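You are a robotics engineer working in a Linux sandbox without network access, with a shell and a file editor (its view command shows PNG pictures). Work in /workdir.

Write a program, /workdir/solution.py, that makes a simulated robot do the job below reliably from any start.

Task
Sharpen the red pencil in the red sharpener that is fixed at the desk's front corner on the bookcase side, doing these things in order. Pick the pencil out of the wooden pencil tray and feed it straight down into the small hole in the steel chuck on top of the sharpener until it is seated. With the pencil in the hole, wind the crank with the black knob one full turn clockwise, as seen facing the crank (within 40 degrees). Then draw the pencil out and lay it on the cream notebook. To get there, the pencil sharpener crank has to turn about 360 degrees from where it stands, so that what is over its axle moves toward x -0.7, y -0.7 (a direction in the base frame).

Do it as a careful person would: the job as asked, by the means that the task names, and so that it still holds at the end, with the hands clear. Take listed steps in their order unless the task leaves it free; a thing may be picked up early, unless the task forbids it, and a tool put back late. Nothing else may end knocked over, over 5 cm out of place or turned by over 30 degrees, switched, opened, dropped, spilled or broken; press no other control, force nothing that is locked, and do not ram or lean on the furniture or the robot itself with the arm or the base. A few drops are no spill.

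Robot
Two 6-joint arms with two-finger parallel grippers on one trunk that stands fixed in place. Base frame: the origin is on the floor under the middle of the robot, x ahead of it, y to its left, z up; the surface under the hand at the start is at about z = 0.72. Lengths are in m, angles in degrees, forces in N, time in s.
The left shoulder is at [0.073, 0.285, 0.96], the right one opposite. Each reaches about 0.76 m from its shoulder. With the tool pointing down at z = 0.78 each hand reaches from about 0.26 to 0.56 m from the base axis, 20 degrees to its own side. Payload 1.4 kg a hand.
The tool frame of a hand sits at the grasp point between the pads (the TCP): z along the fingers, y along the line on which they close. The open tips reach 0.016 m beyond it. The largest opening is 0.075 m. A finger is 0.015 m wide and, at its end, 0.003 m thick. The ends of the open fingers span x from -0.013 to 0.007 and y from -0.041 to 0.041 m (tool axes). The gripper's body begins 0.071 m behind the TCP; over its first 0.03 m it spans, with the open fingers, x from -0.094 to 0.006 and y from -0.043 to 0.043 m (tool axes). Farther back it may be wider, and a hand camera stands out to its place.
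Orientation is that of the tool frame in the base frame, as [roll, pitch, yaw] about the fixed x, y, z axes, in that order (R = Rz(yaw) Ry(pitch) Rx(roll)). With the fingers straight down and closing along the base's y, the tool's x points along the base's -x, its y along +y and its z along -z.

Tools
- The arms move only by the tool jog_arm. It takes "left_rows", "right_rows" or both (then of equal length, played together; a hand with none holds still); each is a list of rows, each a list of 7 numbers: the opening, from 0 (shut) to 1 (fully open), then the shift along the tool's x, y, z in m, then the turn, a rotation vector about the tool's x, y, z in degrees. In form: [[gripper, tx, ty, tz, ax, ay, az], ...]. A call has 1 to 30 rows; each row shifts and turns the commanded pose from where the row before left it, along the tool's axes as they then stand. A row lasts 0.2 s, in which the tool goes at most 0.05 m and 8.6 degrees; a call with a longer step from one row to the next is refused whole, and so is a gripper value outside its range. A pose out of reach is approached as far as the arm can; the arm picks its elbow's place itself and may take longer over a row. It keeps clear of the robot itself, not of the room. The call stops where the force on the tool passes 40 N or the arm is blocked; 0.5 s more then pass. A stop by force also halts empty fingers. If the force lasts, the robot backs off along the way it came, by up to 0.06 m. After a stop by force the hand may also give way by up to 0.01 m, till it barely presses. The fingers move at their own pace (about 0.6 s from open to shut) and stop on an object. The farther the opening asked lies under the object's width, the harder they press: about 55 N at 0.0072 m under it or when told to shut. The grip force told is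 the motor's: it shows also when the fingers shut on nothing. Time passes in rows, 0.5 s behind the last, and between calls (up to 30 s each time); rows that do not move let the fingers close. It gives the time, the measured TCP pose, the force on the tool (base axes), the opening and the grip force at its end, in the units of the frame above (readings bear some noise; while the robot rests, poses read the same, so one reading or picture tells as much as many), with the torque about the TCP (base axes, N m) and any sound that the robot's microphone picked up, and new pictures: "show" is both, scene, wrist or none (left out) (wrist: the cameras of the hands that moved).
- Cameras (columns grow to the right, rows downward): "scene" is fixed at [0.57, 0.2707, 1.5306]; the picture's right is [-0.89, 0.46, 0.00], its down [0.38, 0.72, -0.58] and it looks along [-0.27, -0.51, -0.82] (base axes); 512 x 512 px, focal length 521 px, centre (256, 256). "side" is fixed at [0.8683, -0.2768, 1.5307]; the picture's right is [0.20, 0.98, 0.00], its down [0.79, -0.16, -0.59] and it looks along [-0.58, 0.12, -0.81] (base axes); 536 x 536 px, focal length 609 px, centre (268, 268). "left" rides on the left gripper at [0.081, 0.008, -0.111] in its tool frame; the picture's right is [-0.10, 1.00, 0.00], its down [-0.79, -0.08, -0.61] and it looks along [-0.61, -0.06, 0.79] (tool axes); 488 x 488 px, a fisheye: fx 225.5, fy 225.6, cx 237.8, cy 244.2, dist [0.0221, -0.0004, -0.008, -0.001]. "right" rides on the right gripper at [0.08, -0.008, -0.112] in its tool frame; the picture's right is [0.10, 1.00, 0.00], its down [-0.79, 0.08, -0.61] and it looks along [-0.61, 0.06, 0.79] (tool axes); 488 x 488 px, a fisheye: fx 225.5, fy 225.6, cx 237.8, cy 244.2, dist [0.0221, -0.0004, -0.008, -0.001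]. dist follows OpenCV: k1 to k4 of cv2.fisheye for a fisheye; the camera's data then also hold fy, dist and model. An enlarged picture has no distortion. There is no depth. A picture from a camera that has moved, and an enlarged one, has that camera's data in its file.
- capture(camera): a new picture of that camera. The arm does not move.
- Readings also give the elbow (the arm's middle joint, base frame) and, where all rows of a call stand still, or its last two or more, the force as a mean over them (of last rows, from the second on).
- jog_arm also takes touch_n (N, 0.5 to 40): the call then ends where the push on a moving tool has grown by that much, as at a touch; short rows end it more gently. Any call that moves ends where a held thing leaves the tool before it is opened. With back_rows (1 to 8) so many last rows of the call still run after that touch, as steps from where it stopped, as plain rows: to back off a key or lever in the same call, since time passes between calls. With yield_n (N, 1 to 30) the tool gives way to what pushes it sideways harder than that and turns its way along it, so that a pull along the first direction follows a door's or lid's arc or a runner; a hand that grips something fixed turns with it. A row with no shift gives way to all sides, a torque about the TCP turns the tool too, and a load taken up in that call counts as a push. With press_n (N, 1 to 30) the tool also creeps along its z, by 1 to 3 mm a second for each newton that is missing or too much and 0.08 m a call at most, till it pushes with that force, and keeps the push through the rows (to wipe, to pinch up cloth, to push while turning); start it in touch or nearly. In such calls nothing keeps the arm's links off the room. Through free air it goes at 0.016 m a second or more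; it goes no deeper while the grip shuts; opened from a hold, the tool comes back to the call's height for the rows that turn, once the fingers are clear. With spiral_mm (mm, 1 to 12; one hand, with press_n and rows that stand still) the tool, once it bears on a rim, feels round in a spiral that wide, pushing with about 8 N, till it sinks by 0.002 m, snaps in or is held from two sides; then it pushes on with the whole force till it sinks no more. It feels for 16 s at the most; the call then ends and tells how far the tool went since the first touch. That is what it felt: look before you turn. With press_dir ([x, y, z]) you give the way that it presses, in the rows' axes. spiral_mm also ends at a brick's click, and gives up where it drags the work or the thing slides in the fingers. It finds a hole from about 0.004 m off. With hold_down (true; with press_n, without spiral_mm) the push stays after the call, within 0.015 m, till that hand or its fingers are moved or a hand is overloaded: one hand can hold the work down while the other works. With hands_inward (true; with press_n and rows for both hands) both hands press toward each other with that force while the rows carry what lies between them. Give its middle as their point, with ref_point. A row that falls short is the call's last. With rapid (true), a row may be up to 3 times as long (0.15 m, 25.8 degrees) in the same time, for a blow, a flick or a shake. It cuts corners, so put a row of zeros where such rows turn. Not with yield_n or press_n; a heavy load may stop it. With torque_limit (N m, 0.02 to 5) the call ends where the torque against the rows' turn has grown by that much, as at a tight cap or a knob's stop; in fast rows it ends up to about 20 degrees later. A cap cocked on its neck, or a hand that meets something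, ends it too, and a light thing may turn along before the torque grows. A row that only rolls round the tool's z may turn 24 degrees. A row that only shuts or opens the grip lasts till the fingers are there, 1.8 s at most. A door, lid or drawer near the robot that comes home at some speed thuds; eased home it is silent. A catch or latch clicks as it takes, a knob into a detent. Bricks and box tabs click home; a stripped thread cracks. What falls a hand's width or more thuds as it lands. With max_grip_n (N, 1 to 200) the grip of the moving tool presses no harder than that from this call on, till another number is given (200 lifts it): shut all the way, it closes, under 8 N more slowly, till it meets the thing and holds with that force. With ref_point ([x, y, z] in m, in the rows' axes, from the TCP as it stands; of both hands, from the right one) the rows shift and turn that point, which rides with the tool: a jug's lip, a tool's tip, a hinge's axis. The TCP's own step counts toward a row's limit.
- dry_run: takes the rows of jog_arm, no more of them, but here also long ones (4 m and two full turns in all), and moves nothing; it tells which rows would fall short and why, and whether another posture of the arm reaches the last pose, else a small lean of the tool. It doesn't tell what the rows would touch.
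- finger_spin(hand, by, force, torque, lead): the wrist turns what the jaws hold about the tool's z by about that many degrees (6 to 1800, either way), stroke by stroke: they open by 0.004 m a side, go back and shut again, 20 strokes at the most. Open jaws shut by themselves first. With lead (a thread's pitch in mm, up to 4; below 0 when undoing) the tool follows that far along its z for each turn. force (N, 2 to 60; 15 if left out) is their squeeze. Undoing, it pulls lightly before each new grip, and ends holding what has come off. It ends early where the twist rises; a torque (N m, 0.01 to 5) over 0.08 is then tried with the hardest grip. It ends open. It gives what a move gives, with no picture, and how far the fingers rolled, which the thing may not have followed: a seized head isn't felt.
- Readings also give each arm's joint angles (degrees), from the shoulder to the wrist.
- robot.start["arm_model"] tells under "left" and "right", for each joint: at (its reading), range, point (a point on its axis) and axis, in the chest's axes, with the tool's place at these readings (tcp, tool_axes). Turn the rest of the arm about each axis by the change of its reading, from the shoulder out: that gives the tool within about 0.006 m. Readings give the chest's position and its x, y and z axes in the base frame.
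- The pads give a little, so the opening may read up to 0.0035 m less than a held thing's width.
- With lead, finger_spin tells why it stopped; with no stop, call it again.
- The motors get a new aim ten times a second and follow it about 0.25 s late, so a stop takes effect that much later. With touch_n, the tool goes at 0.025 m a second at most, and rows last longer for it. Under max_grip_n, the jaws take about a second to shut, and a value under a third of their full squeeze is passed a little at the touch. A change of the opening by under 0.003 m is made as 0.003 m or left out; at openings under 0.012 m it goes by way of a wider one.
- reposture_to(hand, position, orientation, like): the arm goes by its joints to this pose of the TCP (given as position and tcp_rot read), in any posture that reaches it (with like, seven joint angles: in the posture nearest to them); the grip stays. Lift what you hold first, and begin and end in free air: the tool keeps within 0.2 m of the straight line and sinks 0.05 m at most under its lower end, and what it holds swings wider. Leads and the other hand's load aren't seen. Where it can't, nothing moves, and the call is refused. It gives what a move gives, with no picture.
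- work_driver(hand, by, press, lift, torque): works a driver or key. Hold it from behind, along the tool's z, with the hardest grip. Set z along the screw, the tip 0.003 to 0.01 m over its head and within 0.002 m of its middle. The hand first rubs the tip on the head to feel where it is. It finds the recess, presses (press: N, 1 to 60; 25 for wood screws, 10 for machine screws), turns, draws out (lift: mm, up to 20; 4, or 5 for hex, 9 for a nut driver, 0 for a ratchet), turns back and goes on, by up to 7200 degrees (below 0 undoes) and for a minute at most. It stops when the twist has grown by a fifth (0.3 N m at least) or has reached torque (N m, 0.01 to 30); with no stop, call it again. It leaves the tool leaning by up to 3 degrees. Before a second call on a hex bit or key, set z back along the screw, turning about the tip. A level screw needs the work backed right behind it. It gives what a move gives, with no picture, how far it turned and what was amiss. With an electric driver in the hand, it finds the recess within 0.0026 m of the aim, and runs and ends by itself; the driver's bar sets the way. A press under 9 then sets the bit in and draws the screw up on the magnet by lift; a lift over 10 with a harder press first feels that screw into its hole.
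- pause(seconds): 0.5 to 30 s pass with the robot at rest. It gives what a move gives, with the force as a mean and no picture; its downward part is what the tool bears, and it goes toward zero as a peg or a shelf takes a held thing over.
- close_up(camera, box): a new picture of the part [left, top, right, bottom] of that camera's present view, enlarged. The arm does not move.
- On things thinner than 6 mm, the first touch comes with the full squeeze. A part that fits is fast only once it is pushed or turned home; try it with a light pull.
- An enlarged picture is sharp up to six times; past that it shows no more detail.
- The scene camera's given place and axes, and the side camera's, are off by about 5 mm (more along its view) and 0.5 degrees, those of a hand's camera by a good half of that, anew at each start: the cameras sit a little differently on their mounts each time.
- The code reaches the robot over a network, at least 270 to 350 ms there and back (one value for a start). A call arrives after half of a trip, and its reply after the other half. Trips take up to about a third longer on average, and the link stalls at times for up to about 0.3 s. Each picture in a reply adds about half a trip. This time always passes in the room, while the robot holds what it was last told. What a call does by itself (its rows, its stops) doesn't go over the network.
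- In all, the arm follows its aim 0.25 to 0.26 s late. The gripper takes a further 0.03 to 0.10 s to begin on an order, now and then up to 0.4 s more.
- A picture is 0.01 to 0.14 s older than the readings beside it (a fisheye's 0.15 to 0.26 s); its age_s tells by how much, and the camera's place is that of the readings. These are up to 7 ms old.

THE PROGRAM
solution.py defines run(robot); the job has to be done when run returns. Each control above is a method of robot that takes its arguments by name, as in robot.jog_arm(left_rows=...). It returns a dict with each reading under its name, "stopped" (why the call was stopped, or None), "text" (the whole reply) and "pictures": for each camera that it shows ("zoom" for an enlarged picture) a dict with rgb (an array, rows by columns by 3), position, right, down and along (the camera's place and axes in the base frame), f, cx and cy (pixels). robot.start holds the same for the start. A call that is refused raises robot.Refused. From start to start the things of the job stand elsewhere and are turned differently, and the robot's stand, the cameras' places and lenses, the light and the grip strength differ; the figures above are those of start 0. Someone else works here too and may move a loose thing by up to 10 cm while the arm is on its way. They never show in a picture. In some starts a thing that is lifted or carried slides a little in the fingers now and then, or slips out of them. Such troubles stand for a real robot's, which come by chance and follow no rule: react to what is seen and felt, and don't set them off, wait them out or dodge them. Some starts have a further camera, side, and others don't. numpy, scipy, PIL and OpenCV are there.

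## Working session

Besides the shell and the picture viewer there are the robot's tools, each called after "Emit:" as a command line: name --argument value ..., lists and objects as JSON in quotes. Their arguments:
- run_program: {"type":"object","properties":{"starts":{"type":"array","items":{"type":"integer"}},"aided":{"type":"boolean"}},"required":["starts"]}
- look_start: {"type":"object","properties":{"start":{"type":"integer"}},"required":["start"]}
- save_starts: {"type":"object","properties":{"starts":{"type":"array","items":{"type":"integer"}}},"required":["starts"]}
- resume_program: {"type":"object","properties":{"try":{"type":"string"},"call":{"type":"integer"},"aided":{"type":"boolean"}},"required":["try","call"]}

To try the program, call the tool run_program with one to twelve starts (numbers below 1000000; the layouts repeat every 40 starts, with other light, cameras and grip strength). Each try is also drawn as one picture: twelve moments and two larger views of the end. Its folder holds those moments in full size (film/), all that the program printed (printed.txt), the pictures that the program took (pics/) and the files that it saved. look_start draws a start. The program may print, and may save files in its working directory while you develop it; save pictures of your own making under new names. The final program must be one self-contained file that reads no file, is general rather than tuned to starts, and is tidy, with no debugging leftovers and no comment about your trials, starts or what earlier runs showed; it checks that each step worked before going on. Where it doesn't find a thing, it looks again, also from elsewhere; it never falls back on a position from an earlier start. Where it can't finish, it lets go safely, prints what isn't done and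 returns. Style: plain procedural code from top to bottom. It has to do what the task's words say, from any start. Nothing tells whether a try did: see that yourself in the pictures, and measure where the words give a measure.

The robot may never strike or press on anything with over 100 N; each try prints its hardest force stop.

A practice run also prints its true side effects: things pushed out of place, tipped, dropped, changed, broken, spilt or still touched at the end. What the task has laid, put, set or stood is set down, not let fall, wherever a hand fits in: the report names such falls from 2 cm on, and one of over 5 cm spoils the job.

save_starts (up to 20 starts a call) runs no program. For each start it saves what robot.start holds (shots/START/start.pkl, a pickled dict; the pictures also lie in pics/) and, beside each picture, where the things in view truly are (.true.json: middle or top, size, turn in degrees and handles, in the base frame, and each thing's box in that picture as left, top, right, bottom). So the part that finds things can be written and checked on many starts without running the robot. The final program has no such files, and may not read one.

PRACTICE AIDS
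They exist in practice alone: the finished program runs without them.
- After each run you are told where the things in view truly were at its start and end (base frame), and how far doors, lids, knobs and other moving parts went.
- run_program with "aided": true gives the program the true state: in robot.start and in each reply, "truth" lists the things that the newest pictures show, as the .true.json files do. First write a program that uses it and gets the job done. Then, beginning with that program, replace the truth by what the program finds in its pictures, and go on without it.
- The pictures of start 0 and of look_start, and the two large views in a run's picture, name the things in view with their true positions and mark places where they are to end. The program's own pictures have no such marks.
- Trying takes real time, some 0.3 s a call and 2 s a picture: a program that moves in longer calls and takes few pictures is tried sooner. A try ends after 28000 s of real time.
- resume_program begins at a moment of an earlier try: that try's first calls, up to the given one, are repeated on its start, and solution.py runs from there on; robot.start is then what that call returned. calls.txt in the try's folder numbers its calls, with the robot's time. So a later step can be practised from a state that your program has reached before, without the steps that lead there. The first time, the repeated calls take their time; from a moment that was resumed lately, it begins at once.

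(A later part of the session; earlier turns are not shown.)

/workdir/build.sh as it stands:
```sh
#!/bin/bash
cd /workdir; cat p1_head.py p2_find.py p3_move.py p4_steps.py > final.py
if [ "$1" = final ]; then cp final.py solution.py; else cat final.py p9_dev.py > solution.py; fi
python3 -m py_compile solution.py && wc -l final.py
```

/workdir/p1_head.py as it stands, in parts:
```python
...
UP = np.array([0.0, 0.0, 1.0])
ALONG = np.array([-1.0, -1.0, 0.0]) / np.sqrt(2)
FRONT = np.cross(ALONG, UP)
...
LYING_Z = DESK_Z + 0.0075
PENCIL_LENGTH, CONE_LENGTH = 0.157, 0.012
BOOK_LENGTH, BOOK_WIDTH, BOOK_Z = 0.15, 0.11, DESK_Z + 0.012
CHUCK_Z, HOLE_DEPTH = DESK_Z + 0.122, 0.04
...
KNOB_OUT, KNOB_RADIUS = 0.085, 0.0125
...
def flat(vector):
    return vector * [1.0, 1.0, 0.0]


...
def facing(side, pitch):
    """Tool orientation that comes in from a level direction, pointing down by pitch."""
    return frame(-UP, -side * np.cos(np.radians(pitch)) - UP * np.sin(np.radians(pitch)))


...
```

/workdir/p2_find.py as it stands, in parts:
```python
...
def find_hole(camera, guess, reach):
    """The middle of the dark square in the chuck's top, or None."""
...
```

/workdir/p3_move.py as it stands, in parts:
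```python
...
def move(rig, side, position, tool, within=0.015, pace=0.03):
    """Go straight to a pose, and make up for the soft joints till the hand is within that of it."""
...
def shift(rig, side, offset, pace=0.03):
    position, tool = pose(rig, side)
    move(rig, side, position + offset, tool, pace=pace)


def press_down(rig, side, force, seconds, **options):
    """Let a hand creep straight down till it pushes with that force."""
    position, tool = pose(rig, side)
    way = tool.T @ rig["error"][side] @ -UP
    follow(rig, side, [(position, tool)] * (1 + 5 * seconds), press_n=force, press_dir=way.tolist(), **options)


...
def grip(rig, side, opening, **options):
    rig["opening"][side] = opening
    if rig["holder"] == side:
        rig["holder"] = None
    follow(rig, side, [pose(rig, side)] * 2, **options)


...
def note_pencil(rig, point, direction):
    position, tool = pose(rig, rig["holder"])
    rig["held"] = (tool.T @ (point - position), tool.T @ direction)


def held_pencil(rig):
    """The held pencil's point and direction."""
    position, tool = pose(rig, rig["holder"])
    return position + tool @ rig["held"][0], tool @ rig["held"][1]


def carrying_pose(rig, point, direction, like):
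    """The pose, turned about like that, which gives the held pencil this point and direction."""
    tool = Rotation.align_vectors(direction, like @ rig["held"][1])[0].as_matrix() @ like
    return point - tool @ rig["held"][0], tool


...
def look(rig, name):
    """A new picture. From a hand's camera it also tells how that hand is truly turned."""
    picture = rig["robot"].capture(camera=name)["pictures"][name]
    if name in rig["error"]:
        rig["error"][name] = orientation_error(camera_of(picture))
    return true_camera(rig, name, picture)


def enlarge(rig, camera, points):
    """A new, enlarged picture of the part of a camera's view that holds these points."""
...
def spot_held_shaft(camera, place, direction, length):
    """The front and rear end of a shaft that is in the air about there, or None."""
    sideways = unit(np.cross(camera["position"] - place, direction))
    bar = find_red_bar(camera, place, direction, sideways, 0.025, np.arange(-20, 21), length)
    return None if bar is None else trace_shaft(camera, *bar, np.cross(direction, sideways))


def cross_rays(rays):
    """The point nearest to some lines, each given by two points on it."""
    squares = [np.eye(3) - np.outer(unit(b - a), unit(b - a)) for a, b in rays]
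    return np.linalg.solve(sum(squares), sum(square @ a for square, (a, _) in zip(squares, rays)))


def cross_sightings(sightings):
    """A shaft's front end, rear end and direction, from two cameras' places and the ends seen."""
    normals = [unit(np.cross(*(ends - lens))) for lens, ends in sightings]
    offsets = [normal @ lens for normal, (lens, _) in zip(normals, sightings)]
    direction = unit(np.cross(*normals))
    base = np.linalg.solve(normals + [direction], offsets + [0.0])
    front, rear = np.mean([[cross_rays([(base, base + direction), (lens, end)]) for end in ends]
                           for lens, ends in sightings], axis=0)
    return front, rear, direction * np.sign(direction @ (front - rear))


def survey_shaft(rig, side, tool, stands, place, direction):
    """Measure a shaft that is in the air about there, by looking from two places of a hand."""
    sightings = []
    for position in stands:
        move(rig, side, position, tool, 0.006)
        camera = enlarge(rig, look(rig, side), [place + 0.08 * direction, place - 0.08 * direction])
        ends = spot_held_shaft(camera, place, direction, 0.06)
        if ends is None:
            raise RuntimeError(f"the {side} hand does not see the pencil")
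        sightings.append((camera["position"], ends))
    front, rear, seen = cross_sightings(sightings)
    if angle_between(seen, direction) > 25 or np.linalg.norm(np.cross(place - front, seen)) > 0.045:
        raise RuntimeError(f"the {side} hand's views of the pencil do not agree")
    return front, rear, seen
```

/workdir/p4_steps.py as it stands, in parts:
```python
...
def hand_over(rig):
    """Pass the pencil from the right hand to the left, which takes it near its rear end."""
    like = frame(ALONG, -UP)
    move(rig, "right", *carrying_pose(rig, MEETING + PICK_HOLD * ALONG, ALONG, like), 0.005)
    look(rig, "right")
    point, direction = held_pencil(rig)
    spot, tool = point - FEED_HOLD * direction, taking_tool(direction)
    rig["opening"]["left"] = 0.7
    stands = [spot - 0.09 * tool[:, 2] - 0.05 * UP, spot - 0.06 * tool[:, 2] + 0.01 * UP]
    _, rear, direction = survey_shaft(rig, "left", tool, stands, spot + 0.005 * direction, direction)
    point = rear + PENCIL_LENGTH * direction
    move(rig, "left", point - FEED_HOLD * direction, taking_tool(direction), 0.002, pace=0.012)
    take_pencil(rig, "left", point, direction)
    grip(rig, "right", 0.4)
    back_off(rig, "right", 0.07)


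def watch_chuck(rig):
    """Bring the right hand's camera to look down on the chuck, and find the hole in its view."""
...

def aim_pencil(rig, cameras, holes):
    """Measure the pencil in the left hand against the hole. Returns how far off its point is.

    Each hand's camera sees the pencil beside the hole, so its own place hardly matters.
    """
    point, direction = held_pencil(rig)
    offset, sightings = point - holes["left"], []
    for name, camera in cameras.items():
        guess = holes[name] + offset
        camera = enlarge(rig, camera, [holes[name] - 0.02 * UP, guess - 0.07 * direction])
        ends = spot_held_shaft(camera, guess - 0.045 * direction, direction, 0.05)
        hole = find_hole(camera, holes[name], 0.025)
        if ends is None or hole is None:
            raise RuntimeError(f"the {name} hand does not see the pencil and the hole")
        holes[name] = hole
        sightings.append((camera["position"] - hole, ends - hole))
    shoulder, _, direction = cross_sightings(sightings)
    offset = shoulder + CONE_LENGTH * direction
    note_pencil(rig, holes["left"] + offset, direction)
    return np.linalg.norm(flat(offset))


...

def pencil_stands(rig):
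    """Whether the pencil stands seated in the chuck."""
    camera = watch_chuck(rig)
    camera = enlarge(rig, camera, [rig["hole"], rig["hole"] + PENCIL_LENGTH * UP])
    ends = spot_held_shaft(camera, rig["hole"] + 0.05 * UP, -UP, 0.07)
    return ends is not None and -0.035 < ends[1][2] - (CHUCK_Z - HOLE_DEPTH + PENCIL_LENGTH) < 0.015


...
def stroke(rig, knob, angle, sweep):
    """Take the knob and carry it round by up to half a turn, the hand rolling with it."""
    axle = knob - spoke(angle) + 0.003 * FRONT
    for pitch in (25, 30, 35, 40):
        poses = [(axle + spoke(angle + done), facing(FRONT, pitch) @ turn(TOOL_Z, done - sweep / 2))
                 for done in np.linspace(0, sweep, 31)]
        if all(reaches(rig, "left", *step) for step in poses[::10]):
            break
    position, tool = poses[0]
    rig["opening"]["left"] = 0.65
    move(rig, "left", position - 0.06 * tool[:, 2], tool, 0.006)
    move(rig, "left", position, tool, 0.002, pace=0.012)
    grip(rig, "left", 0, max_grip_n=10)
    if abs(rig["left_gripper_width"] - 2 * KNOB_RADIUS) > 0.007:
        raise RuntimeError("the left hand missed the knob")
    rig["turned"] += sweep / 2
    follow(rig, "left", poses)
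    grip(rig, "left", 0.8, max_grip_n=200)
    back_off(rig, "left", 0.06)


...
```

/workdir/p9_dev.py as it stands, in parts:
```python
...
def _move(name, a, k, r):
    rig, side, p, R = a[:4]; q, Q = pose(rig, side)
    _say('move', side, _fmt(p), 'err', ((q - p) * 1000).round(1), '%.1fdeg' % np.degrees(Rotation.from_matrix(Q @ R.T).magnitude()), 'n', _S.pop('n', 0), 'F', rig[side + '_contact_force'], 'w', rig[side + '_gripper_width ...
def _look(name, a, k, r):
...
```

```bash
cd /workdir && cp p3_move.py old/p3_v010.py && cp p4_steps.py old/p4_v010.py && rm -f p2a.py && grep -n -A48 "> insert" runs/010_start2/printed.txt | cut -c1-230 | grep -v "find_red_bar\|trace_shaft\|cross_s" | head -60; cat ov.py
```

```text
52:  63.8  > insert
53-  67.4    move left [0.5204,0.0426,1.0092] err [ -1.1  -8.4 -11.1] 2.7deg n 1 F [6.9, -1.6, 0.8] w 0.0055 q [ 25  19  96   7  71 -12]
54-  69.3    move right [0.4739,-0.0412,0.993] err [-0.1 -5.   5.5] 0.6deg n 1 F [0.3, -1.2, -0.6] w 0.075 q [ 26  20  85  35  68 -25]
55-  69.3    look right E [-2.8  2.8 -0.5]
56-  69.3    find_hole right [0.519,0.0532,0.842] score 1.49 | top=[0.516, 0.035, 0.802] yaw=-135.0
57-  71.7    move left [0.5175,0.0537,0.9942] err [ 1.4  2.5 -1. ] 0.5deg n 1 F [6.4, -2.2, 1.3] w 0.0055 q [ 23  16 103   1  71 -12]
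58-  71.7    look left E [0.9 2.7 0.3]
61-  71.7    find_hole right [0.5192,0.0534,0.842] score 1.44 | top=[0.516, 0.035, 0.802] yaw=-135.0
64-  71.7    find_hole left [0.5231,0.0212,0.842] score 1.26 | top=[0.516, 0.035, 0.802] yaw=-135.0
66-  71.7    aim_pencil 0.03635 held ([0.5185,0.0572,0.9133] [0.0071,-0.0219,-0.9997]) in tool ([0.0691,0.0007,0.0402] [0.8475,-0.0073,0.5308]) | centre=[0.511, 0.07, 0.985] yaw=19.0 tilt=1 foot_top_z=[0.906, 1.063]
67-  76.0    move left [0.524,0.0184,0.9419] err [ 0.3 -0.2 -0.1] 0.4deg n 2 F [-2.8, 1.9, -0.6] w 0.0055 q [ 28  24 103  -7  76 -10]
68-  76.0    look left E [1.  2.4 0.4]
71-  76.0    find_hole right [0.5192,0.0534,0.842] score 1.48 | top=[0.516, 0.035, 0.802] yaw=-135.0
74-  76.0    find_hole left [0.5243,0.0165,0.842] score 1.17 | top=[0.516, 0.035, 0.802] yaw=-135.0
76-  76.0    aim_pencil 0.003423 held ([0.5275,0.0178,0.8591] [0.0028,0.0167,-0.9999]) in tool ([0.0691,0.0007,0.0455] [0.8573,-0.001,0.5148]) | centre=[0.518, 0.035, 0.934] yaw=19.0 tilt=1 foot_top_z=[0.856, 1.013]
77-  87.8    move left [0.5213,0.0183,0.9387] err [ 0.2  0.2 -0.3] 0.3deg n 9 F [-0.3, 0.7, -2.9] w 0.0055 q [ 28  24 105 -10  75 -10]
78-  87.8    look left E [1.3 2.6 0.3]
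81-  87.8    find_hole right [0.5192,0.053,0.842] score 1.45 | top=[0.516, 0.035, 0.802] yaw=-135.0
84-  87.8    find_hole left [0.5267,0.0159,0.842] score 1.07 | top=[0.516, 0.035, 0.802] yaw=-135.0
86-  87.8    aim_pencil 0.0007063 held ([0.5264,0.0152,0.8551] [0.0033,-0.0026,-1.]) in tool ([0.0682,0.0007,0.0481] [0.8529,-0.0051,0.5221]) | centre=[0.515, 0.034, 0.93] yaw=19.0 tilt=1 foot_top_z=[0.852, 1.009]
87-  94.0    move left [0.5221,0.0189,0.9333] err [-1.   0.4  0.2] 0.2deg n 4 F [-2.3, 1.2, 1.3] w 0.0055 q [ 28  24 106 -10  75 -10]
88- 105.3    move left [0.5221,0.0189,0.9293] err [ 0.4 -0.5  2.2] 0.3deg n 10 F [2.2, -0.4, -0.2] w 0.0055 q [ 28  25 106 -11  75 -10]
89- 106.5    move left [0.5221,0.0189,0.9263] err [ 1.3 -0.3  5.2] 0.8deg n 1 F [1.4, -1.3, 1.5] w 0.0055 q [ 28  25 106 -12  75 -10]
90- 107.5    move left [0.5221,0.0189,0.9223] err [-1.1 -0.   4.9] 0.6deg n 1 F [0.7, -0.8, 0.8] w 0.0055 q [ 28  25 107 -13  75 -10]
91- 108.7    move left [0.5221,0.0189,0.9183] err [-1.6  0.8 -3.3] 0.6deg n 1 F [-1.7, 0.9, 1.4] w 0.0055 q [ 28  26 107 -13  75 -10]
92- 113.6    press left (5 4) {} tcp [0.5244,0.018,0.9139] tip [0.5325,0.0101,0.9015] F [-2.6, 1.4, 6.6] held ([0.5304,0.014,0.8307] [0.0169,-0.0115,-0.9998])
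93- 130.9    !! None the left tool went since the first touch: [-0.0007, -0.0007, 0.0023]
94- 130.9    press left (8 4) {'spiral_mm': 4} tcp [0.5243,0.0218,0.9141] tip [0.5332,0.0117,0.904] F [-7.3, -0.1, 11.3] held ([0.5406,0.0061,0.8337] [0.1445,-0.1486,-0.9783])
95-Trouble with feeding the pencil into the sharpener: the pencil does not seat.
96- 130.9  > get_clear
97- 137.0    move left [0.5243,0.0218,0.9841] err [0.5 1.2 1.1] 0.1deg n 3 F [2.2, -0.4, 1.2] w 0.0044 q [ 24  19 110 -21  66 -10]
98: 137.0  > insert
99- 138.3    move left [0.5144,0.0563,0.9803] err [-1.  -5.2 -5.7] 1.2deg n 1 F [1.7, -1.3, -2.0] w 0.0044 q [ 24  17 106  -3  70 -11]
100- 139.5    move right [0.4709,-0.0302,0.993] err [ 1.3 -0.3  6.6] 0.8deg n 1 F [-2.2, -2.6, 0.0] w 0.075 q [ 28  20  85  33  68 -25]
101- 139.5    look right E [-2.7  2.4 -0.5]
102- 139.5    find_hole right [0.5201,0.0543,0.842] score 1.52 | top=[0.516, 0.035, 0.802] yaw=-135.0
103- 142.9    move left [0.5155,0.0573,0.9653] err [0.6 1.3 3.5] 0.6deg n 2 F [-0.2, 0.2, -0.1] w 0.0044 q [ 23  17 108  -4  71 -12]
104- 142.9    look left E [0.7 2.5 0.4]
107- 142.9    find_hole right [0.5201,0.0538,0.842] score 1.46 | top=[0.516, 0.035, 0.802] yaw=-135.0
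110- 142.9    find_hole left [0.5248,0.0191,0.842] score 1.25 | top=[0.516, 0.035, 0.802] yaw=-135.0
112- 142.9    aim_pencil 0.04795 held ([0.511,0.065,0.8886] [-0.0635,0.0702,-0.9955]) in tool ([0.0733,0.0004,0.0337] [0.906,-0.0011,0.4233]) | centre=[0.508, 0.072, 0.962] yaw=45.0 tilt=6 foot_top_z=[0.883, 1.04]
113- 149.4    move left [0.5248,0.0183,0.9426] err [-0.5 -0.6 -1.2] 0.2deg n 4 F [-0.1, 1.5, 0.0] w 0.0044 q [ 27  24 110 -20  74  -8]
114- 149.4    look left E [1.  2.4 0.5]
117- 149.4    find_hole right [0.5199,0.0541,0.842] score 1.46 | top=[0.516, 0.035, 0.802] yaw=-135.0
120- 149.4    find_hole left [0.5267,0.0137,0.842] score 1.01 | top=[0.516, 0.035, 0.802] yaw=-135.0
122- 149.4    aim_pencil 0.00205 held ([0.5287,0.0138,0.8567] [-0.0074,0.0222,-0.9997]) in tool ([0.074,-0.,0.0416] [0.9121,0.006,0.41]) | centre=[0.518, 0.034, 0.932] yaw=45.0 tilt=1 foot_top_z=[0.853, 1.01]
123- 156.7    move left [0.5216,0.0195,0.9406] err [ 0.1 -0.   0.1] 0.2deg n 5 F [-0.9, 0.0, -2.1] w 0.0044 q [ 27  23 112 -22  73  -8]
124- 156.7    look left E [1.2 2.6 0.2]
127- 156.7    find_hole right [0.5199,0.0541,0.842] score 1.47 | top=[0.516, 0.035, 0.802] yaw=-135.0
130- 156.7    find_hole left [0.5294,0.0148,0.842] score 0.91 | top=[0.516, 0.035, 0.802] yaw=-135.0
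132- 156.7    aim_pencil 0.002755 held ([0.5278,0.0126,0.8554] [0.0027,0.0034,-1.]) in tool ([0.0737,0.0002,0.0439] [0.9089,0.0126,0.4167]) | centre=[0.514, 0.034, 0.931] yaw=44.0 tilt=1 foot_top_z=[0.852, 1.009]
133- 166.2    move left [0.5235,0.022,0.9393] err [-0.2  0.3  0.5] 0.0deg n 7 F [-3.9, 1.3, 0.2] w 0.0044 q [ 26  23 112 -22  73  -8]
134- 166.2    look left E [1.1 2.7 0.3]
137- 166.2    find_hole right [0.5203,0.0541,0.842] score 1.49 | top=[0.516, 0.035, 0.802] yaw=-135.0
140- 166.2    find_hole left [0.5282,0.0152,0.842] score 0.91 | top=[0.516, 0.035, 0.802] yaw=-135.0
142- 166.2    aim_pencil 0.001067 held ([0.5284,0.0163,0.8551] [-0.0016,0.0028,-1.]) in tool ([0.0737,0.0005,0.0425] [0.9099,0.015,0.4146]) | centre=[0.516, 0.037, 0.931] yaw=45.0 tilt=1 foot_top_z=[0.852, 1.009]
143- 169.2    move left [0.5229,0.0215,0.9387] err [0.3 0.2 0.5] 0.3deg n 1 F [-2.4, 0.7, 0.3] w 0.0044 q [ 26  23 112 -22  73  -8]
144- 169.2    look left E [0.9 2.4 0.4]
"""python3 ov.py RUNGLOB t0 t1 [names] -> v/a.png"""
import sys,glob,pickle,numpy as np,cv2,mont
import final as F
def load(p): return pickle.load(open(glob.glob('runs/'+p)[0]+'/log.pkl','rb'))
def draw(L,keep=lambda n,t:True,gamma=0.8):
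    ims={};
    for name,t,a,r,T in L:
        if not keep(name,t): continue
        cam=a[0];k=id(cam['rgb'])
        if k not in ims: ims[k]=[(255*(cam['rgb']/255.)**gamma).astype(np.uint8),f'{t} {cam.get("name")}']
        im=ims[k][0];px=lambda X:tuple(np.int32(F.to_pixels(cam,np.array(X))*16))
        if r is None:
            if name!='look': ims[k][1]+=' NO:'+name
            continue
        if name=='trace_shaft':
            for e in r[:2]: cv2.circle(im,px(e),48,(0,255,0),1,cv2.LINE_AA,4)
            cv2.line(im,px(r[0]),px(r[1]),(0,255,0),1,cv2.LINE_AA,4)
        if name=='find_red_bar': cv2.line(im,px(r[0]-.01*r[1]),px(r[0]+.01*r[1]),(0,128,255),1,cv2.LINE_AA,4)
        if name=='find_hole': cv2.polylines(im,[np.array([px(r+.005*(i*F.ALONG+j*F.FRONT)) for i,j in((1,1),(1,-1),(-1,-1),(-1,1))])],True,(0,255,255),1,cv2.LINE_AA,4)
        if name=='find_book': cv2.polylines(im,[np.array([px(r[0]+i*.075*r[1]+j*.055*np.cross(F.UP,r[1])) for i,j in((1,1),(1,-1),(-1,-1),(-1,1))])],True,(0,255,255),1,cv2.LINE_AA,4)
        if name=='find_knob': cv2.polylines(im,[np.array([px(r+.012*F.turn(F.FRONT,q)@F.UP) for q in range(0,360,20)])],True,(0,255,255),1,cv2.LINE_AA,4)
    return list(ims.values())
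if __name__=='__main__':
    t0,t1=float(sys.argv[2]),float(sys.argv[3]);names=sys.argv[4:]
    v=draw(load(sys.argv[1]),lambda n,t:t0<=t<=t1 and (any(k in n for k in names) if names else n!='look'))
    print(len(v));mont.mont([a for a,b in v[:12]],4,'v/a.png',[b for a,b in v])
```

```bash
cd /workdir && python3 - <<'EOF'
import re
s=open('p4_steps.py').read()
a=s.index('def aim_pencil'); b=s.index('def pencil_stands')
s=s[:a]+'''def aim_pencil(rig, right_camera, holes):
    """Measure the pencil in the left hand against the hole.

    Each hand's camera sees the pencil beside the hole, so its own place hardly matters.
    """
    cameras = {"right": right_camera, "left": look(rig, "left")}
    point, direction = held_pencil(rig)
    offset, sightings = point - holes["left"], []
    for name, camera in cameras.items():
        guess = holes[name] + offset
        camera = enlarge(rig, camera, [holes[name] - 0.02 * UP, guess - 0.07 * direction])
        ends = spot_held_shaft(camera, guess - 0.045 * direction, direction, 0.05)
        hole = find_hole(camera, holes[name], 0.025)
        if ends is None or hole is None:
            raise RuntimeError(f"the {name} hand does not see the pencil and the hole")
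        holes[name] = hole
        sightings.append((camera["position"] - hole, ends - hole))
    shoulder, _, direction = cross_sightings(sightings)
    note_pencil(rig, holes["left"] + shoulder + CONE_LENGTH * direction, direction)
    rig["sight of hole"] = (cameras["left"]["position"], holes["left"])


def insert(rig):
    """Feed the pencil in the left hand straight down into the hole, and let go of it.

    The last stretch goes in small steps that never turn back, so that the joints' play stays
    taken up. It aims a little to the hand's side, as a touch bends the point the other way.
    """
    like = facing(FRONT, 30)
    move(rig, "left", *carrying_pose(rig, rig["hole"] + 0.06 * UP, -UP, like))
    camera = watch_chuck(rig)
    holes = {"right": rig["hole"], "left": rig["hole"]}
    for height in (0.045, 0.035, 0.025):
        move(rig, "left", *carrying_pose(rig, holes["left"] + height * UP, -UP, like), 0.003)
        aim_pencil(rig, camera, holes)
    for _ in range(22):
        shift(rig, "left", flat(holes["left"] + 0.0004 * FRONT - held_pencil(rig)[0]) - 0.003 * UP)
        height = held_pencil(rig)[0][2] - CHUCK_Z
        if 0.002 < height < 0.016:
            aim_pencil(rig, camera, holes)
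        if height < -0.022:
            break
    press_down(rig, "left", 5, 3)
    if held_pencil(rig)[0][2] > CHUCK_Z - HOLE_DEPTH + 0.01:
        raise RuntimeError("the pencil does not seat")
    grip(rig, "left", 0.5)
    shift(rig, "left", 0.09 * FRONT, pace=0.015)


'''+s[b:]
s=s.replace('''    if abs(rig["left_gripper_width"] - 2 * KNOB_RADIUS) > 0.007:
''','''    if not 0.018 < rig["left_gripper_width"] < 0.041:
''')
s=s.replace('''    _, rear, direction = survey_shaft(rig, "left", tool, stands, spot + 0.005 * direction, direction)
    point = rear + PENCIL_LENGTH * direction
''','''    front, rear, direction = survey_shaft(rig, "left", tool, stands, spot + 0.03 * direction, direction)
    point = min(front + CONE_LENGTH * direction, rear + PENCIL_LENGTH * direction,
                key=lambda seen: abs((seen - point) @ direction))  # one end may be hidden
''')
open('p4_steps.py','w').write(s)
s=open('p3_move.py').read()
s=s.replace('''    front, rear = np.mean([[cross_rays([(base, base + direction), (lens, end)]) for end in ends]
                           for lens, ends in sightings], axis=0)
    return front, rear, direction * np.sign(direction @ (front - rear))
''','''    direction *= np.sign(direction @ np.subtract(*sightings[0][1]))
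    reaches = [cross_rays([(base, base + direction), (lens, end)]) @ direction
               for lens, ends in sightings for end in ends]
    return base + max(reaches) * direction, base + min(reaches) * direction, direction
'''.replace('reaches','marks'))
s=s.replace('[place + 0.08 * direction, place - 0.08 * direction])\n        ends = spot_held_shaft(camera, place, direction, 0.06)','[place + 0.1 * direction, place - 0.1 * direction])\n        ends = spot_held_shaft(camera, place, direction, 0.08)')
open('p3_move.py','w').write(s)
s=open('p1_head.py').read()
s=s.replace('PENCIL_LENGTH, CONE_LENGTH = 0.157, 0.012','PENCIL_LENGTH, CONE_LENGTH = 0.157, 0.014')
open('p1_head.py','w').write(s)
s=open('p9_dev.py').read()
s=s.replace("""'q', np.delete(np.round(rig[side + '_joint angles']).astype(int), 2))""","""'q', np.delete(np.round(rig[side + '_joint angles']).astype(int), 2), ('miss(A,F,U) %s' % ((np.array([ALONG, FRONT, UP]) @ (held_pencil(rig)[0] - rig['sight of hole'][1])) * 1000).round(1)) if rig['holder'] == 'left' and 'sight of hole' in rig else '')""")
open('p9_dev.py','w').write(s)
EOF
./build.sh; grep -n "def survey_shaft" -A14 p3_move.py; sed -n '/def draw_out/,/^def locate_book/p' p4_steps.py
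```

```text
940 final.py
207:def survey_shaft(rig, side, tool, stands, place, direction):
208-    """Measure a shaft that is in the air about there, by looking from two places of a hand."""
209-    sightings = []
210-    for position in stands:
211-        move(rig, side, position, tool, 0.006)
212-        camera = enlarge(rig, look(rig, side), [place + 0.1 * direction, place - 0.1 * direction])
213-        ends = spot_held_shaft(camera, place, direction, 0.08)
214-        if ends is None:
215-            raise RuntimeError(f"the {side} hand does not see the pencil")
216-        sightings.append((camera["position"], ends))
217-    front, rear, seen = cross_sightings(sightings)
218-    if angle_between(seen, direction) > 25 or np.linalg.norm(np.cross(place - front, seen)) > 0.045:
219-        raise RuntimeError(f"the {side} hand's views of the pencil do not agree")
220-    return front, rear, seen
def draw_out(rig):
    """Take the standing pencil with the right hand and lift it clear of the chuck."""
    spot = rig["hole"] + (DRAW_HOLD - HOLE_DEPTH) * UP
    for pitch in (0, 5, 10, 15, 20):
        tool = facing(ALONG, pitch)
        stand = spot - 0.06 * tool[:, 2]
        if reaches(rig, "right", stand, tool):
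            break
    rig["opening"]["right"] = 0.6
    foot, _, direction = survey_shaft(rig, "right", tool, [stand - 0.05 * FRONT, stand], spot - 0.02 * UP, -UP)
    spot = foot - (DRAW_HOLD - HOLE_DEPTH) * direction
    move(rig, "right", spot - tool @ [0, 0, 0.005], tool, 0.002, pace=0.012)
    take_pencil(rig, "right", spot + DRAW_HOLD * direction, direction)
    position, tool = pose(rig, "right")
    for height in (0.02, 0.04, 0.07):
        move(rig, "right", position + height * UP, tool, pace=0.005)


def locate_book(rig):
```

Emit:
run_program --starts '[0,2,3,4]' --aided true

```text
start 0: the program ran to its end; ended at 230 s after 170 calls; force stops 0; side effects: none; picture: runs/012_start0/film.png
truly, at the start (base frame, m): pencil middle [0.56, -0.388, 0.728], turned -135.0 degrees; sharpener hole top [0.516, -0.035, 0.802], turned -135.0 degrees; pencil sharpener crank middle [0.449, -0.004, 0.786], turned to 0.0 degrees (shut 0.0, open 360.0); stamp book middle [0.452, -0.241, 0.726], turned 78.0 degrees; music box lid middle [0.228, -0.539, 0.796], turned to -0.0 degrees (shut 0.0, open 100.0); music box crank middle [0.166, -0.498, 0.758], turned to 0.1 degrees (shut 0.0, open 360.0); alarm clock hour button middle [0.119, -0.623, 0.782], slid to -0.0 (shut 0.0, open 0.002); music box middle [0.23, -0.541, 0.755], turned -135.0 degrees; alarm clock minute button middle [0.091, -0.64, 0.782], slid to -0.0 (shut 0.0, open 0.002); alarm switch middle [0.058, -0.662, 0.787], slid to 0.0 (shut 0.0, open 0.016); alarm clock middle [0.081, -0.647, 0.75], turned -147.0 degrees; snake plant middle [0.219, -0.757, 0.97], turned 45.0 degrees; coin purse middle [0.272, -0.371, 0.733]; shavings drawer middle [0.504, -0.024, 0.74], slid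 to 0.0 (shut 0.0, open 0.051); desk calendar middle [0.474, -0.573, 0.785], turned -135.0 degrees; receipt drawer middle [0.125, -0.567, 0.626], slid to 0.0 (shut 0.0, open 0.296)
truly, at the end (base frame, m): pencil middle [0.457, -0.248, 0.736], turned 168.0 degrees; sharpener hole top [0.516, -0.035, 0.802], turned -135.0 degrees; pencil sharpener crank middle [0.45, -0.003, 0.779], turned to 375.1 degrees (shut 0.0, open 360.0); stamp book middle [0.451, -0.239, 0.726], turned 78.0 degrees; shavings drawer middle [0.504, -0.024, 0.74], slid to 0.0 (shut 0.0, open 0.051); pencil middle [0.548, -0.376, 0.728], turned -133.0 degrees; pencil tray middle [0.563, -0.392, 0.726], turned 47.0 degrees; pencil middle [0.578, -0.404, 0.728], turned -133.0 degrees; guide book middle [0.725, -0.287, 0.815], turned -135.0 degrees; letter drawer middle [0.437, -0.253, 0.624], slid to 0.0 (shut 0.0, open 0.296); guide book middle [0.746, -0.265, 0.815], turned -135.0 degrees; coin purse middle [0.272, -0.371, 0.733]; guide book middle [0.767, -0.244, 0.815], turned -135.0 degrees; desk calendar middle [0.474, -0.573, 0.785], turned -135.0 degrees; music box lid middle [0.228, -0.539, 0.796], turned to -0.0 degrees (shut 0.0, open 100.0); music box middle [0.23, -0.541, 0.755], turned -135.0 degrees
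truly, parts that move: pencil sharpener crank turns from 0 (shut) to 360 (open) degrees: 0 at the start, -0.5 to 375.1 on the way, 375.1 at the end; music box lid turns from 0 (shut) to 100 (open) degrees: -0 at the start, -0 to -0 on the way, -0 at the end; music box crank turns from 0 (shut) to 360 (open) degrees: 0.1 at the start, 0.1 to 0.1 on the way, 0.1 at the end; alarm clock hour button slides from 0 (shut) to 2 (open) mm: -0 at the start, -0 to -0 on the way, -0 at the end; alarm clock minute button slides from 0 (shut) to 2 (open) mm: -0 at the start, -0 to -0 on the way, -0 at the end; alarm switch slides from 0 (shut) to 16 (open) mm: 0 at the start, 0 to 0 on the way, 0 at the end; shavings drawer slides from 0 (shut) to 51 (open) mm: 0 at the start, 0 to 0 on the way, 0 at the end; receipt drawer slides from 0 (shut) to 296 (open) mm: 0 at the start, 0 to 0 on the way, 0 at the end
451, -0.239, 0.726] yaw=78.0 tilt=0 foot_top_z=[0.72, 0.732]
 228.5  find_red_bar right ([0.4723,-0.2449,0.7275] [-0.9816,-0.1908,0.]) score 0.97 | centre=[0.457, -0.248, 0.736] yaw=168.0 tilt=90 foot_top_z=[0.732, 0.739]
 228.5  trace_shaft right [[0.3942,-0.2598,0.7275],[0.5433,-0.2304,0.7275]] score 0.97 | centre=[0.457, -0.248, 0.736] yaw=168.0 tilt=90 foot_top_z=[0.732, 0.739]
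 228.5  cone_contrast 0.1517
 228.5  cone_contrast 0.0128
Done: the pencil is sharpened and lies on the notebook.
...................................................................................................
...................................................................................................
...................................................................................................
...................................................................................................
...................................................................................................
...................................................................................................
...................................................................................................
...................................................................................................
...................................................................................................
...................................................................................................
...................................................................................................
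...................................................................................................
...................................................................................................
...................................................................................................
...................................................................................................
...................................................................................................
...................................................................................................
...................................................................................................
...................................................................................................
...................................................................................................

start 2: the program ran to its end; ended at 241 s after 173 calls; force stops 0; side effects: none; picture: runs/012_start2/film.png
truly, at the start (base frame, m): pencil middle [0.584, -0.258, 0.728], turned -135.0 degrees; sharpener hole top [0.516, 0.035, 0.802], turned -135.0 degrees; pencil sharpener crank middle [0.449, 0.067, 0.786], turned to 0.0 degrees (shut 0.0, open 360.0); stamp book middle [0.433, -0.206, 0.726], turned 166.0 degrees; music box lid middle [0.228, -0.468, 0.796], turned to -0.0 degrees (shut 0.0, open 100.0); alarm clock hour button middle [0.119, -0.552, 0.782], slid to -0.0 (shut 0.0, open 0.002); music box crank middle [0.166, -0.427, 0.758], turned to 0.1 degrees (shut 0.0, open 360.0); music box middle [0.23, -0.47, 0.755], turned -135.0 degrees; alarm clock minute button middle [0.091, -0.57, 0.782], slid to -0.0 (shut 0.0, open 0.002); snake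 plant middle [0.219, -0.686, 0.97], turned 45.0 degrees; alarm switch middle [0.058, -0.592, 0.787], slid to 0.0 (shut 0.0, open 0.016); alarm clock middle [0.081, -0.576, 0.75], turned -147.0 degrees; coin purse middle [0.272, -0.301, 0.733]; shavings drawer middle [0.504, 0.047, 0.74], slid to 0.0 (shut 0.0, open 0.051); desk calendar middle [0.498, -0.443, 0.785], turned -135.0 degrees; receipt drawer middle [0.125, -0.496, 0.626], slid to 0.0 (shut 0.0, open 0.296)
truly, at the end (base frame, m): pencil middle [0.444, -0.211, 0.736], turned -73.0 degrees; sharpener hole top [0.516, 0.035, 0.802], turned -135.0 degrees; pencil sharpener crank middle [0.449, 0.067, 0.789], turned to 353.3 degrees (shut 0.0, open 360.0); stamp book middle [0.433, -0.206, 0.726], turned 166.0 degrees; shavings drawer middle [0.504, 0.047, 0.74], slid to 0.0 (shut 0.0, open 0.051); pencil middle [0.57, -0.244, 0.728], turned -135.0 degrees; pencil tray middle [0.583, -0.259, 0.726], turned 45.0 degrees; pencil middle [0.599, -0.273, 0.728], turned -135.0 degrees; coin purse middle [0.272, -0.301, 0.733]; letter drawer middle [0.437, -0.182, 0.624], slid to 0.0 (shut 0.0, open 0.296); desk calendar middle [0.498, -0.443, 0.785], turned -135.0 degrees; guide book middle [0.725, -0.216, 0.815], turned -135.0 degrees; guide book middle [0.746, -0.195, 0.815], turned -135.0 degrees; guide book middle [0.767, -0.173, 0.815], turned -135.0 degrees; music box lid middle [0.228, -0.468, 0.796], turned to -0.0 degrees (shut 0.0, open 100.0); music box middle [0.23, -0.47, 0.755], turned -135.0 degrees
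truly, parts that move: pencil sharpener crank turns from 0 (shut) to 360 (open) degrees: 0 at the start, -0.4 to 353.3 on the way, 353.3 at the end; music box lid turns from 0 (shut) to 100 (open) degrees: -0 at the start, -0 to -0 on the way, -0 at the end; alarm clock hour button slides from 0 (shut) to 2 (open) mm: -0 at the start, -0 to -0 on the way, -0 at the end; music box crank turns from 0 (shut) to 360 (open) degrees: 0.1 at the start, 0.1 to 0.1 on the way, 0.1 at the end; alarm clock minute button slides from 0 (shut) to 2 (open) mm: -0 at the start, -0 to -0 on the way, -0 at the end; alarm switch slides from 0 (shut) to 16 (open) mm: 0 at the start, 0 to 0 on the way, 0 at the end; shavings drawer slides from 0 (shut) to 51 (open) mm: 0 at the start, 0 to 0 on the way, 0 at the end; receipt drawer slides from 0 (shut) to 296 (open) mm: 0 at the start, 0 to 0 on the way, 0 at the end
433, -0.206, 0.726] yaw=166.0 tilt=0 foot_top_z=[0.72, 0.732]
 239.7  find_red_bar right ([0.4451,-0.2014,0.7275] [0.2924,-0.9563,0.]) score 0.96 | centre=[0.444, -0.211, 0.736] yaw=-73.0 tilt=90 foot_top_z=[0.732, 0.739]
 239.7  trace_shaft right [[0.4662,-0.2703,0.7275],[0.4223,-0.1279,0.7275]] score 0.96 | centre=[0.444, -0.211, 0.736] yaw=-73.0 tilt=90 foot_top_z=[0.732, 0.739]
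 239.7  cone_contrast 0.4584
 239.7  cone_contrast 0.1917
Done: the pencil is sharpened and lies on the notebook.
...................................................................................................
...................................................................................................
...................................................................................................
...................................................................................................
...................................................................................................
...................................................................................................
...................................................................................................
...................................................................................................
...................................................................................................
...................................................................................................
...................................................................................................
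...................................................................................................
...................................................................................................
...................................................................................................
...................................................................................................
...................................................................................................
...................................................................................................
...................................................................................................
...................................................................................................
...................................................................................................

start 3: the program ran to its end; ended at 223 s after 166 calls; force stops 0; side effects: none; picture: runs/012_start3/film.png
truly, at the start (base frame, m): pencil middle [0.647, -0.266, 0.728], turned -135.0 degrees; sharpener hole top [0.587, 0.035, 0.802], turned -135.0 degrees; pencil sharpener crank middle [0.52, 0.067, 0.786], turned to 0.0 degrees (shut 0.0, open 360.0); stamp book middle [0.537, -0.159, 0.726], turned -102.0 degrees; music box lid middle [0.298, -0.468, 0.796], turned to -0.0 degrees (shut 0.0, open 100.0); alarm clock hour button middle [0.19, -0.552, 0.782], slid to -0.0 (shut 0.0, open 0.002); alarm clock minute button middle [0.162, -0.57, 0.782], slid to -0.0 (shut 0.0, open 0.002); music box crank middle [0.237, -0.427, 0.758], turned to 0.1 degrees (shut 0.0, open 360.0); alarm switch middle [0.128, -0.592, 0.787], slid to 0.0 (shut 0.0,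 open 0.016); music box middle [0.3, -0.47, 0.755], turned -135.0 degrees; alarm clock middle [0.152, -0.576, 0.75], turned -147.0 degrees; snake plant middle [0.29, -0.686, 0.97], turned 45.0 degrees; coin purse middle [0.343, -0.301, 0.733]; receipt drawer middle [0.196, -0.496, 0.626], slid to 0.0 (shut 0.0, open 0.296); desk calendar middle [0.561, -0.451, 0.785], turned -135.0 degrees; shavings drawer middle [0.575, 0.047, 0.74], slid to 0.0 (shut 0.0, open 0.051)
truly, at the end (base frame, m): pencil middle [0.545, -0.165, 0.736], turned 46.0 degrees; sharpener hole top [0.587, 0.035, 0.802], turned -135.0 degrees; pencil sharpener crank middle [0.52, 0.067, 0.785], turned to 361.4 degrees (shut 0.0, open 360.0); stamp book middle [0.541, -0.157, 0.726], turned -103.0 degrees; shavings drawer middle [0.575, 0.047, 0.74], slid to 0.0 (shut 0.0, open 0.051); pencil middle [0.633, -0.251, 0.728], turned -135.0 degrees; pencil tray middle [0.646, -0.267, 0.726], turned 45.0 degrees; pencil middle [0.661, -0.28, 0.728], turned -135.0 degrees; coin purse middle [0.343, -0.301, 0.733]; letter drawer middle [0.508, -0.182, 0.624], slid to 0.0 (shut 0.0, open 0.296); guide book middle [0.795, -0.216, 0.815], turned -135.0 degrees; desk calendar middle [0.561, -0.451, 0.785], turned -135.0 degrees; guide book middle [0.817, -0.195, 0.815], turned -135.0 degrees; guide book middle [0.838, -0.173, 0.815], turned -135.0 degrees; music box lid middle [0.298, -0.468, 0.796], turned to -0.0 degrees (shut 0.0, open 100.0); music box middle [0.3, -0.47, 0.755], turned -135.0 degrees
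truly, parts that move: pencil sharpener crank turns from 0 (shut) to 360 (open) degrees: 0 at the start, 0 to 361.4 on the way, 361.4 at the end; music box lid turns from 0 (shut) to 100 (open) degrees: -0 at the start, -0 to -0 on the way, -0 at the end; alarm clock hour button slides from 0 (shut) to 2 (open) mm: -0 at the start, -0 to -0 on the way, -0 at the end; alarm clock minute button slides from 0 (shut) to 2 (open) mm: -0 at the start, -0 to -0 on the way, -0 at the end; music box crank turns from 0 (shut) to 360 (open) degrees: 0.1 at the start, 0.1 to 0.1 on the way, 0.1 at the end; alarm switch slides from 0 (shut) to 16 (open) mm: 0 at the start, 0 to 0 on the way, 0 at the end; receipt drawer slides from 0 (shut) to 296 (open) mm: 0 at the start, 0 to 0 on the way, 0 at the end; shavings drawer slides from 0 (shut) to 51 (open) mm: 0 at the start, 0 to 0 on the way, 0 at the end
0.541, -0.157, 0.726] yaw=-103.0 tilt=0 foot_top_z=[0.72, 0.732]
 221.1  find_red_bar right ([0.5457,-0.1589,0.7275] [-0.7314,0.682,0.]) score 0.93 | centre=[0.545, -0.165, 0.736] yaw=46.0 tilt=90 foot_top_z=[0.73, 0.741]
 221.1  trace_shaft right [[0.4916,-0.1062,0.7275],[0.5996,-0.2089,0.7275]] score 0.93 | centre=[0.545, -0.165, 0.736] yaw=46.0 tilt=90 foot_top_z=[0.73, 0.741]
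 221.1  cone_contrast 0.009647
 221.1  cone_contrast 0.3227
Done: the pencil is sharpened and lies on the notebook.
...................................................................................................
...................................................................................................
...................................................................................................
...................................................................................................
...................................................................................................
...................................................................................................
...................................................................................................
...................................................................................................
...................................................................................................
...................................................................................................
...................................................................................................
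...................................................................................................
...................................................................................................
...................................................................................................
...................................................................................................
...................................................................................................
...................................................................................................
...................................................................................................
...................................................................................................
...................................................................................................

start 4: the program ran to its end; ended at 207 s after 156 calls; force stops 0; side effects: none; picture: runs/012_start4/film.png
truly, at the start (base frame, m): pencil middle [0.579, -0.262, 0.728], turned -135.0 degrees; sharpener hole top [0.516, 0.035, 0.802], turned -135.0 degrees; pencil sharpener crank middle [0.449, 0.067, 0.786], turned to 0.0 degrees (shut 0.0, open 360.0); stamp book middle [0.417, -0.198, 0.726], turned 53.0 degrees; music box lid middle [0.228, -0.468, 0.796], turned to -0.0 degrees (shut 0.0, open 100.0); alarm clock hour button middle [0.119, -0.552, 0.782], slid to -0.0 (shut 0.0, open 0.002); music box middle [0.23, -0.47, 0.755], turned -135.0 degrees; music box crank middle [0.166, -0.427, 0.758], turned to 0.1 degrees (shut 0.0, open 360.0); alarm clock minute button middle [0.091, -0.57, 0.782], slid to -0.0 (shut 0.0, open 0.002); snake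 plant middle [0.219, -0.686, 0.97], turned 45.0 degrees; alarm switch middle [0.058, -0.592, 0.787], slid to 0.0 (shut 0.0, open 0.016); alarm clock middle [0.081, -0.576, 0.75], turned -147.0 degrees; coin purse middle [0.272, -0.301, 0.733]; desk calendar middle [0.493, -0.447, 0.785], turned -135.0 degrees; shavings drawer middle [0.504, 0.047, 0.74], slid to 0.0 (shut 0.0, open 0.051); receipt drawer middle [0.125, -0.496, 0.626], slid to 0.0 (shut 0.0, open 0.296)
truly, at the end (base frame, m): pencil middle [0.414, -0.204, 0.736], turned 170.0 degrees; sharpener hole top [0.516, 0.035, 0.802], turned -135.0 degrees; pencil sharpener crank middle [0.449, 0.067, 0.788], turned to 356.3 degrees (shut 0.0, open 360.0); stamp book middle [0.417, -0.198, 0.726], turned 53.0 degrees; shavings drawer middle [0.504, 0.047, 0.74], slid to 0.0 (shut 0.0, open 0.051); pencil middle [0.565, -0.248, 0.728], turned -135.0 degrees; pencil tray middle [0.578, -0.263, 0.726], turned 45.0 degrees; pencil middle [0.594, -0.276, 0.728], turned -135.0 degrees; coin purse middle [0.272, -0.301, 0.733]; letter drawer middle [0.437, -0.182, 0.624], slid to 0.0 (shut 0.0, open 0.296); desk calendar middle [0.493, -0.447, 0.785], turned -135.0 degrees; guide book middle [0.725, -0.216, 0.815], turned -135.0 degrees; guide book middle [0.746, -0.195, 0.815], turned -135.0 degrees; guide book middle [0.767, -0.173, 0.815], turned -135.0 degrees; music box lid middle [0.228, -0.468, 0.796], turned to -0.0 degrees (shut 0.0, open 100.0); music box middle [0.23, -0.47, 0.755], turned -135.0 degrees
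truly, parts that move: pencil sharpener crank turns from 0 (shut) to 360 (open) degrees: 0 at the start, 0 to 356.3 on the way, 356.3 at the end; music box lid turns from 0 (shut) to 100 (open) degrees: -0 at the start, -0 to -0 on the way, -0 at the end; alarm clock hour button slides from 0 (shut) to 2 (open) mm: -0 at the start, -0 to -0 on the way, -0 at the end; music box crank turns from 0 (shut) to 360 (open) degrees: 0.1 at the start, 0.1 to 0.1 on the way, 0.1 at the end; alarm clock minute button slides from 0 (shut) to 2 (open) mm: -0 at the start, -0 to -0 on the way, -0 at the end; alarm switch slides from 0 (shut) to 16 (open) mm: 0 at the start, 0 to 0 on the way, 0 at the end; shavings drawer slides from 0 (shut) to 51 (open) mm: 0 at the start, 0 to 0 on the way, 0 at the end; receipt drawer slides from 0 (shut) to 296 (open) mm: 0 at the start, 0 to 0 on the way, 0 at the end
e=[0.417, -0.198, 0.726] yaw=53.0 tilt=0 foot_top_z=[0.72, 0.732]
 205.8  find_red_bar right ([0.4185,-0.1998,0.7275] [-0.9877,0.1564,0.]) score 0.93 | centre=[0.414, -0.204, 0.736] yaw=170.0 tilt=90 foot_top_z=[0.732, 0.739]
 205.8  trace_shaft right [[0.35,-0.188,0.7275],[0.496,-0.2126,0.7275]] score 0.93 | centre=[0.414, -0.204, 0.736] yaw=170.0 tilt=90 foot_top_z=[0.732, 0.739]
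 205.8  cone_contrast 0.2026
 205.8  cone_contrast 0.2492
Done: the pencil is sharpened and lies on the notebook.
...................................................................................................
...................................................................................................
...................................................................................................
...................................................................................................
...................................................................................................
...................................................................................................
...................................................................................................
...................................................................................................
...................................................................................................
...................................................................................................
...................................................................................................
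...................................................................................................
...................................................................................................
...................................................................................................
...................................................................................................
...................................................................................................
...................................................................................................
...................................................................................................
...................................................................................................
...................................................................................................
```

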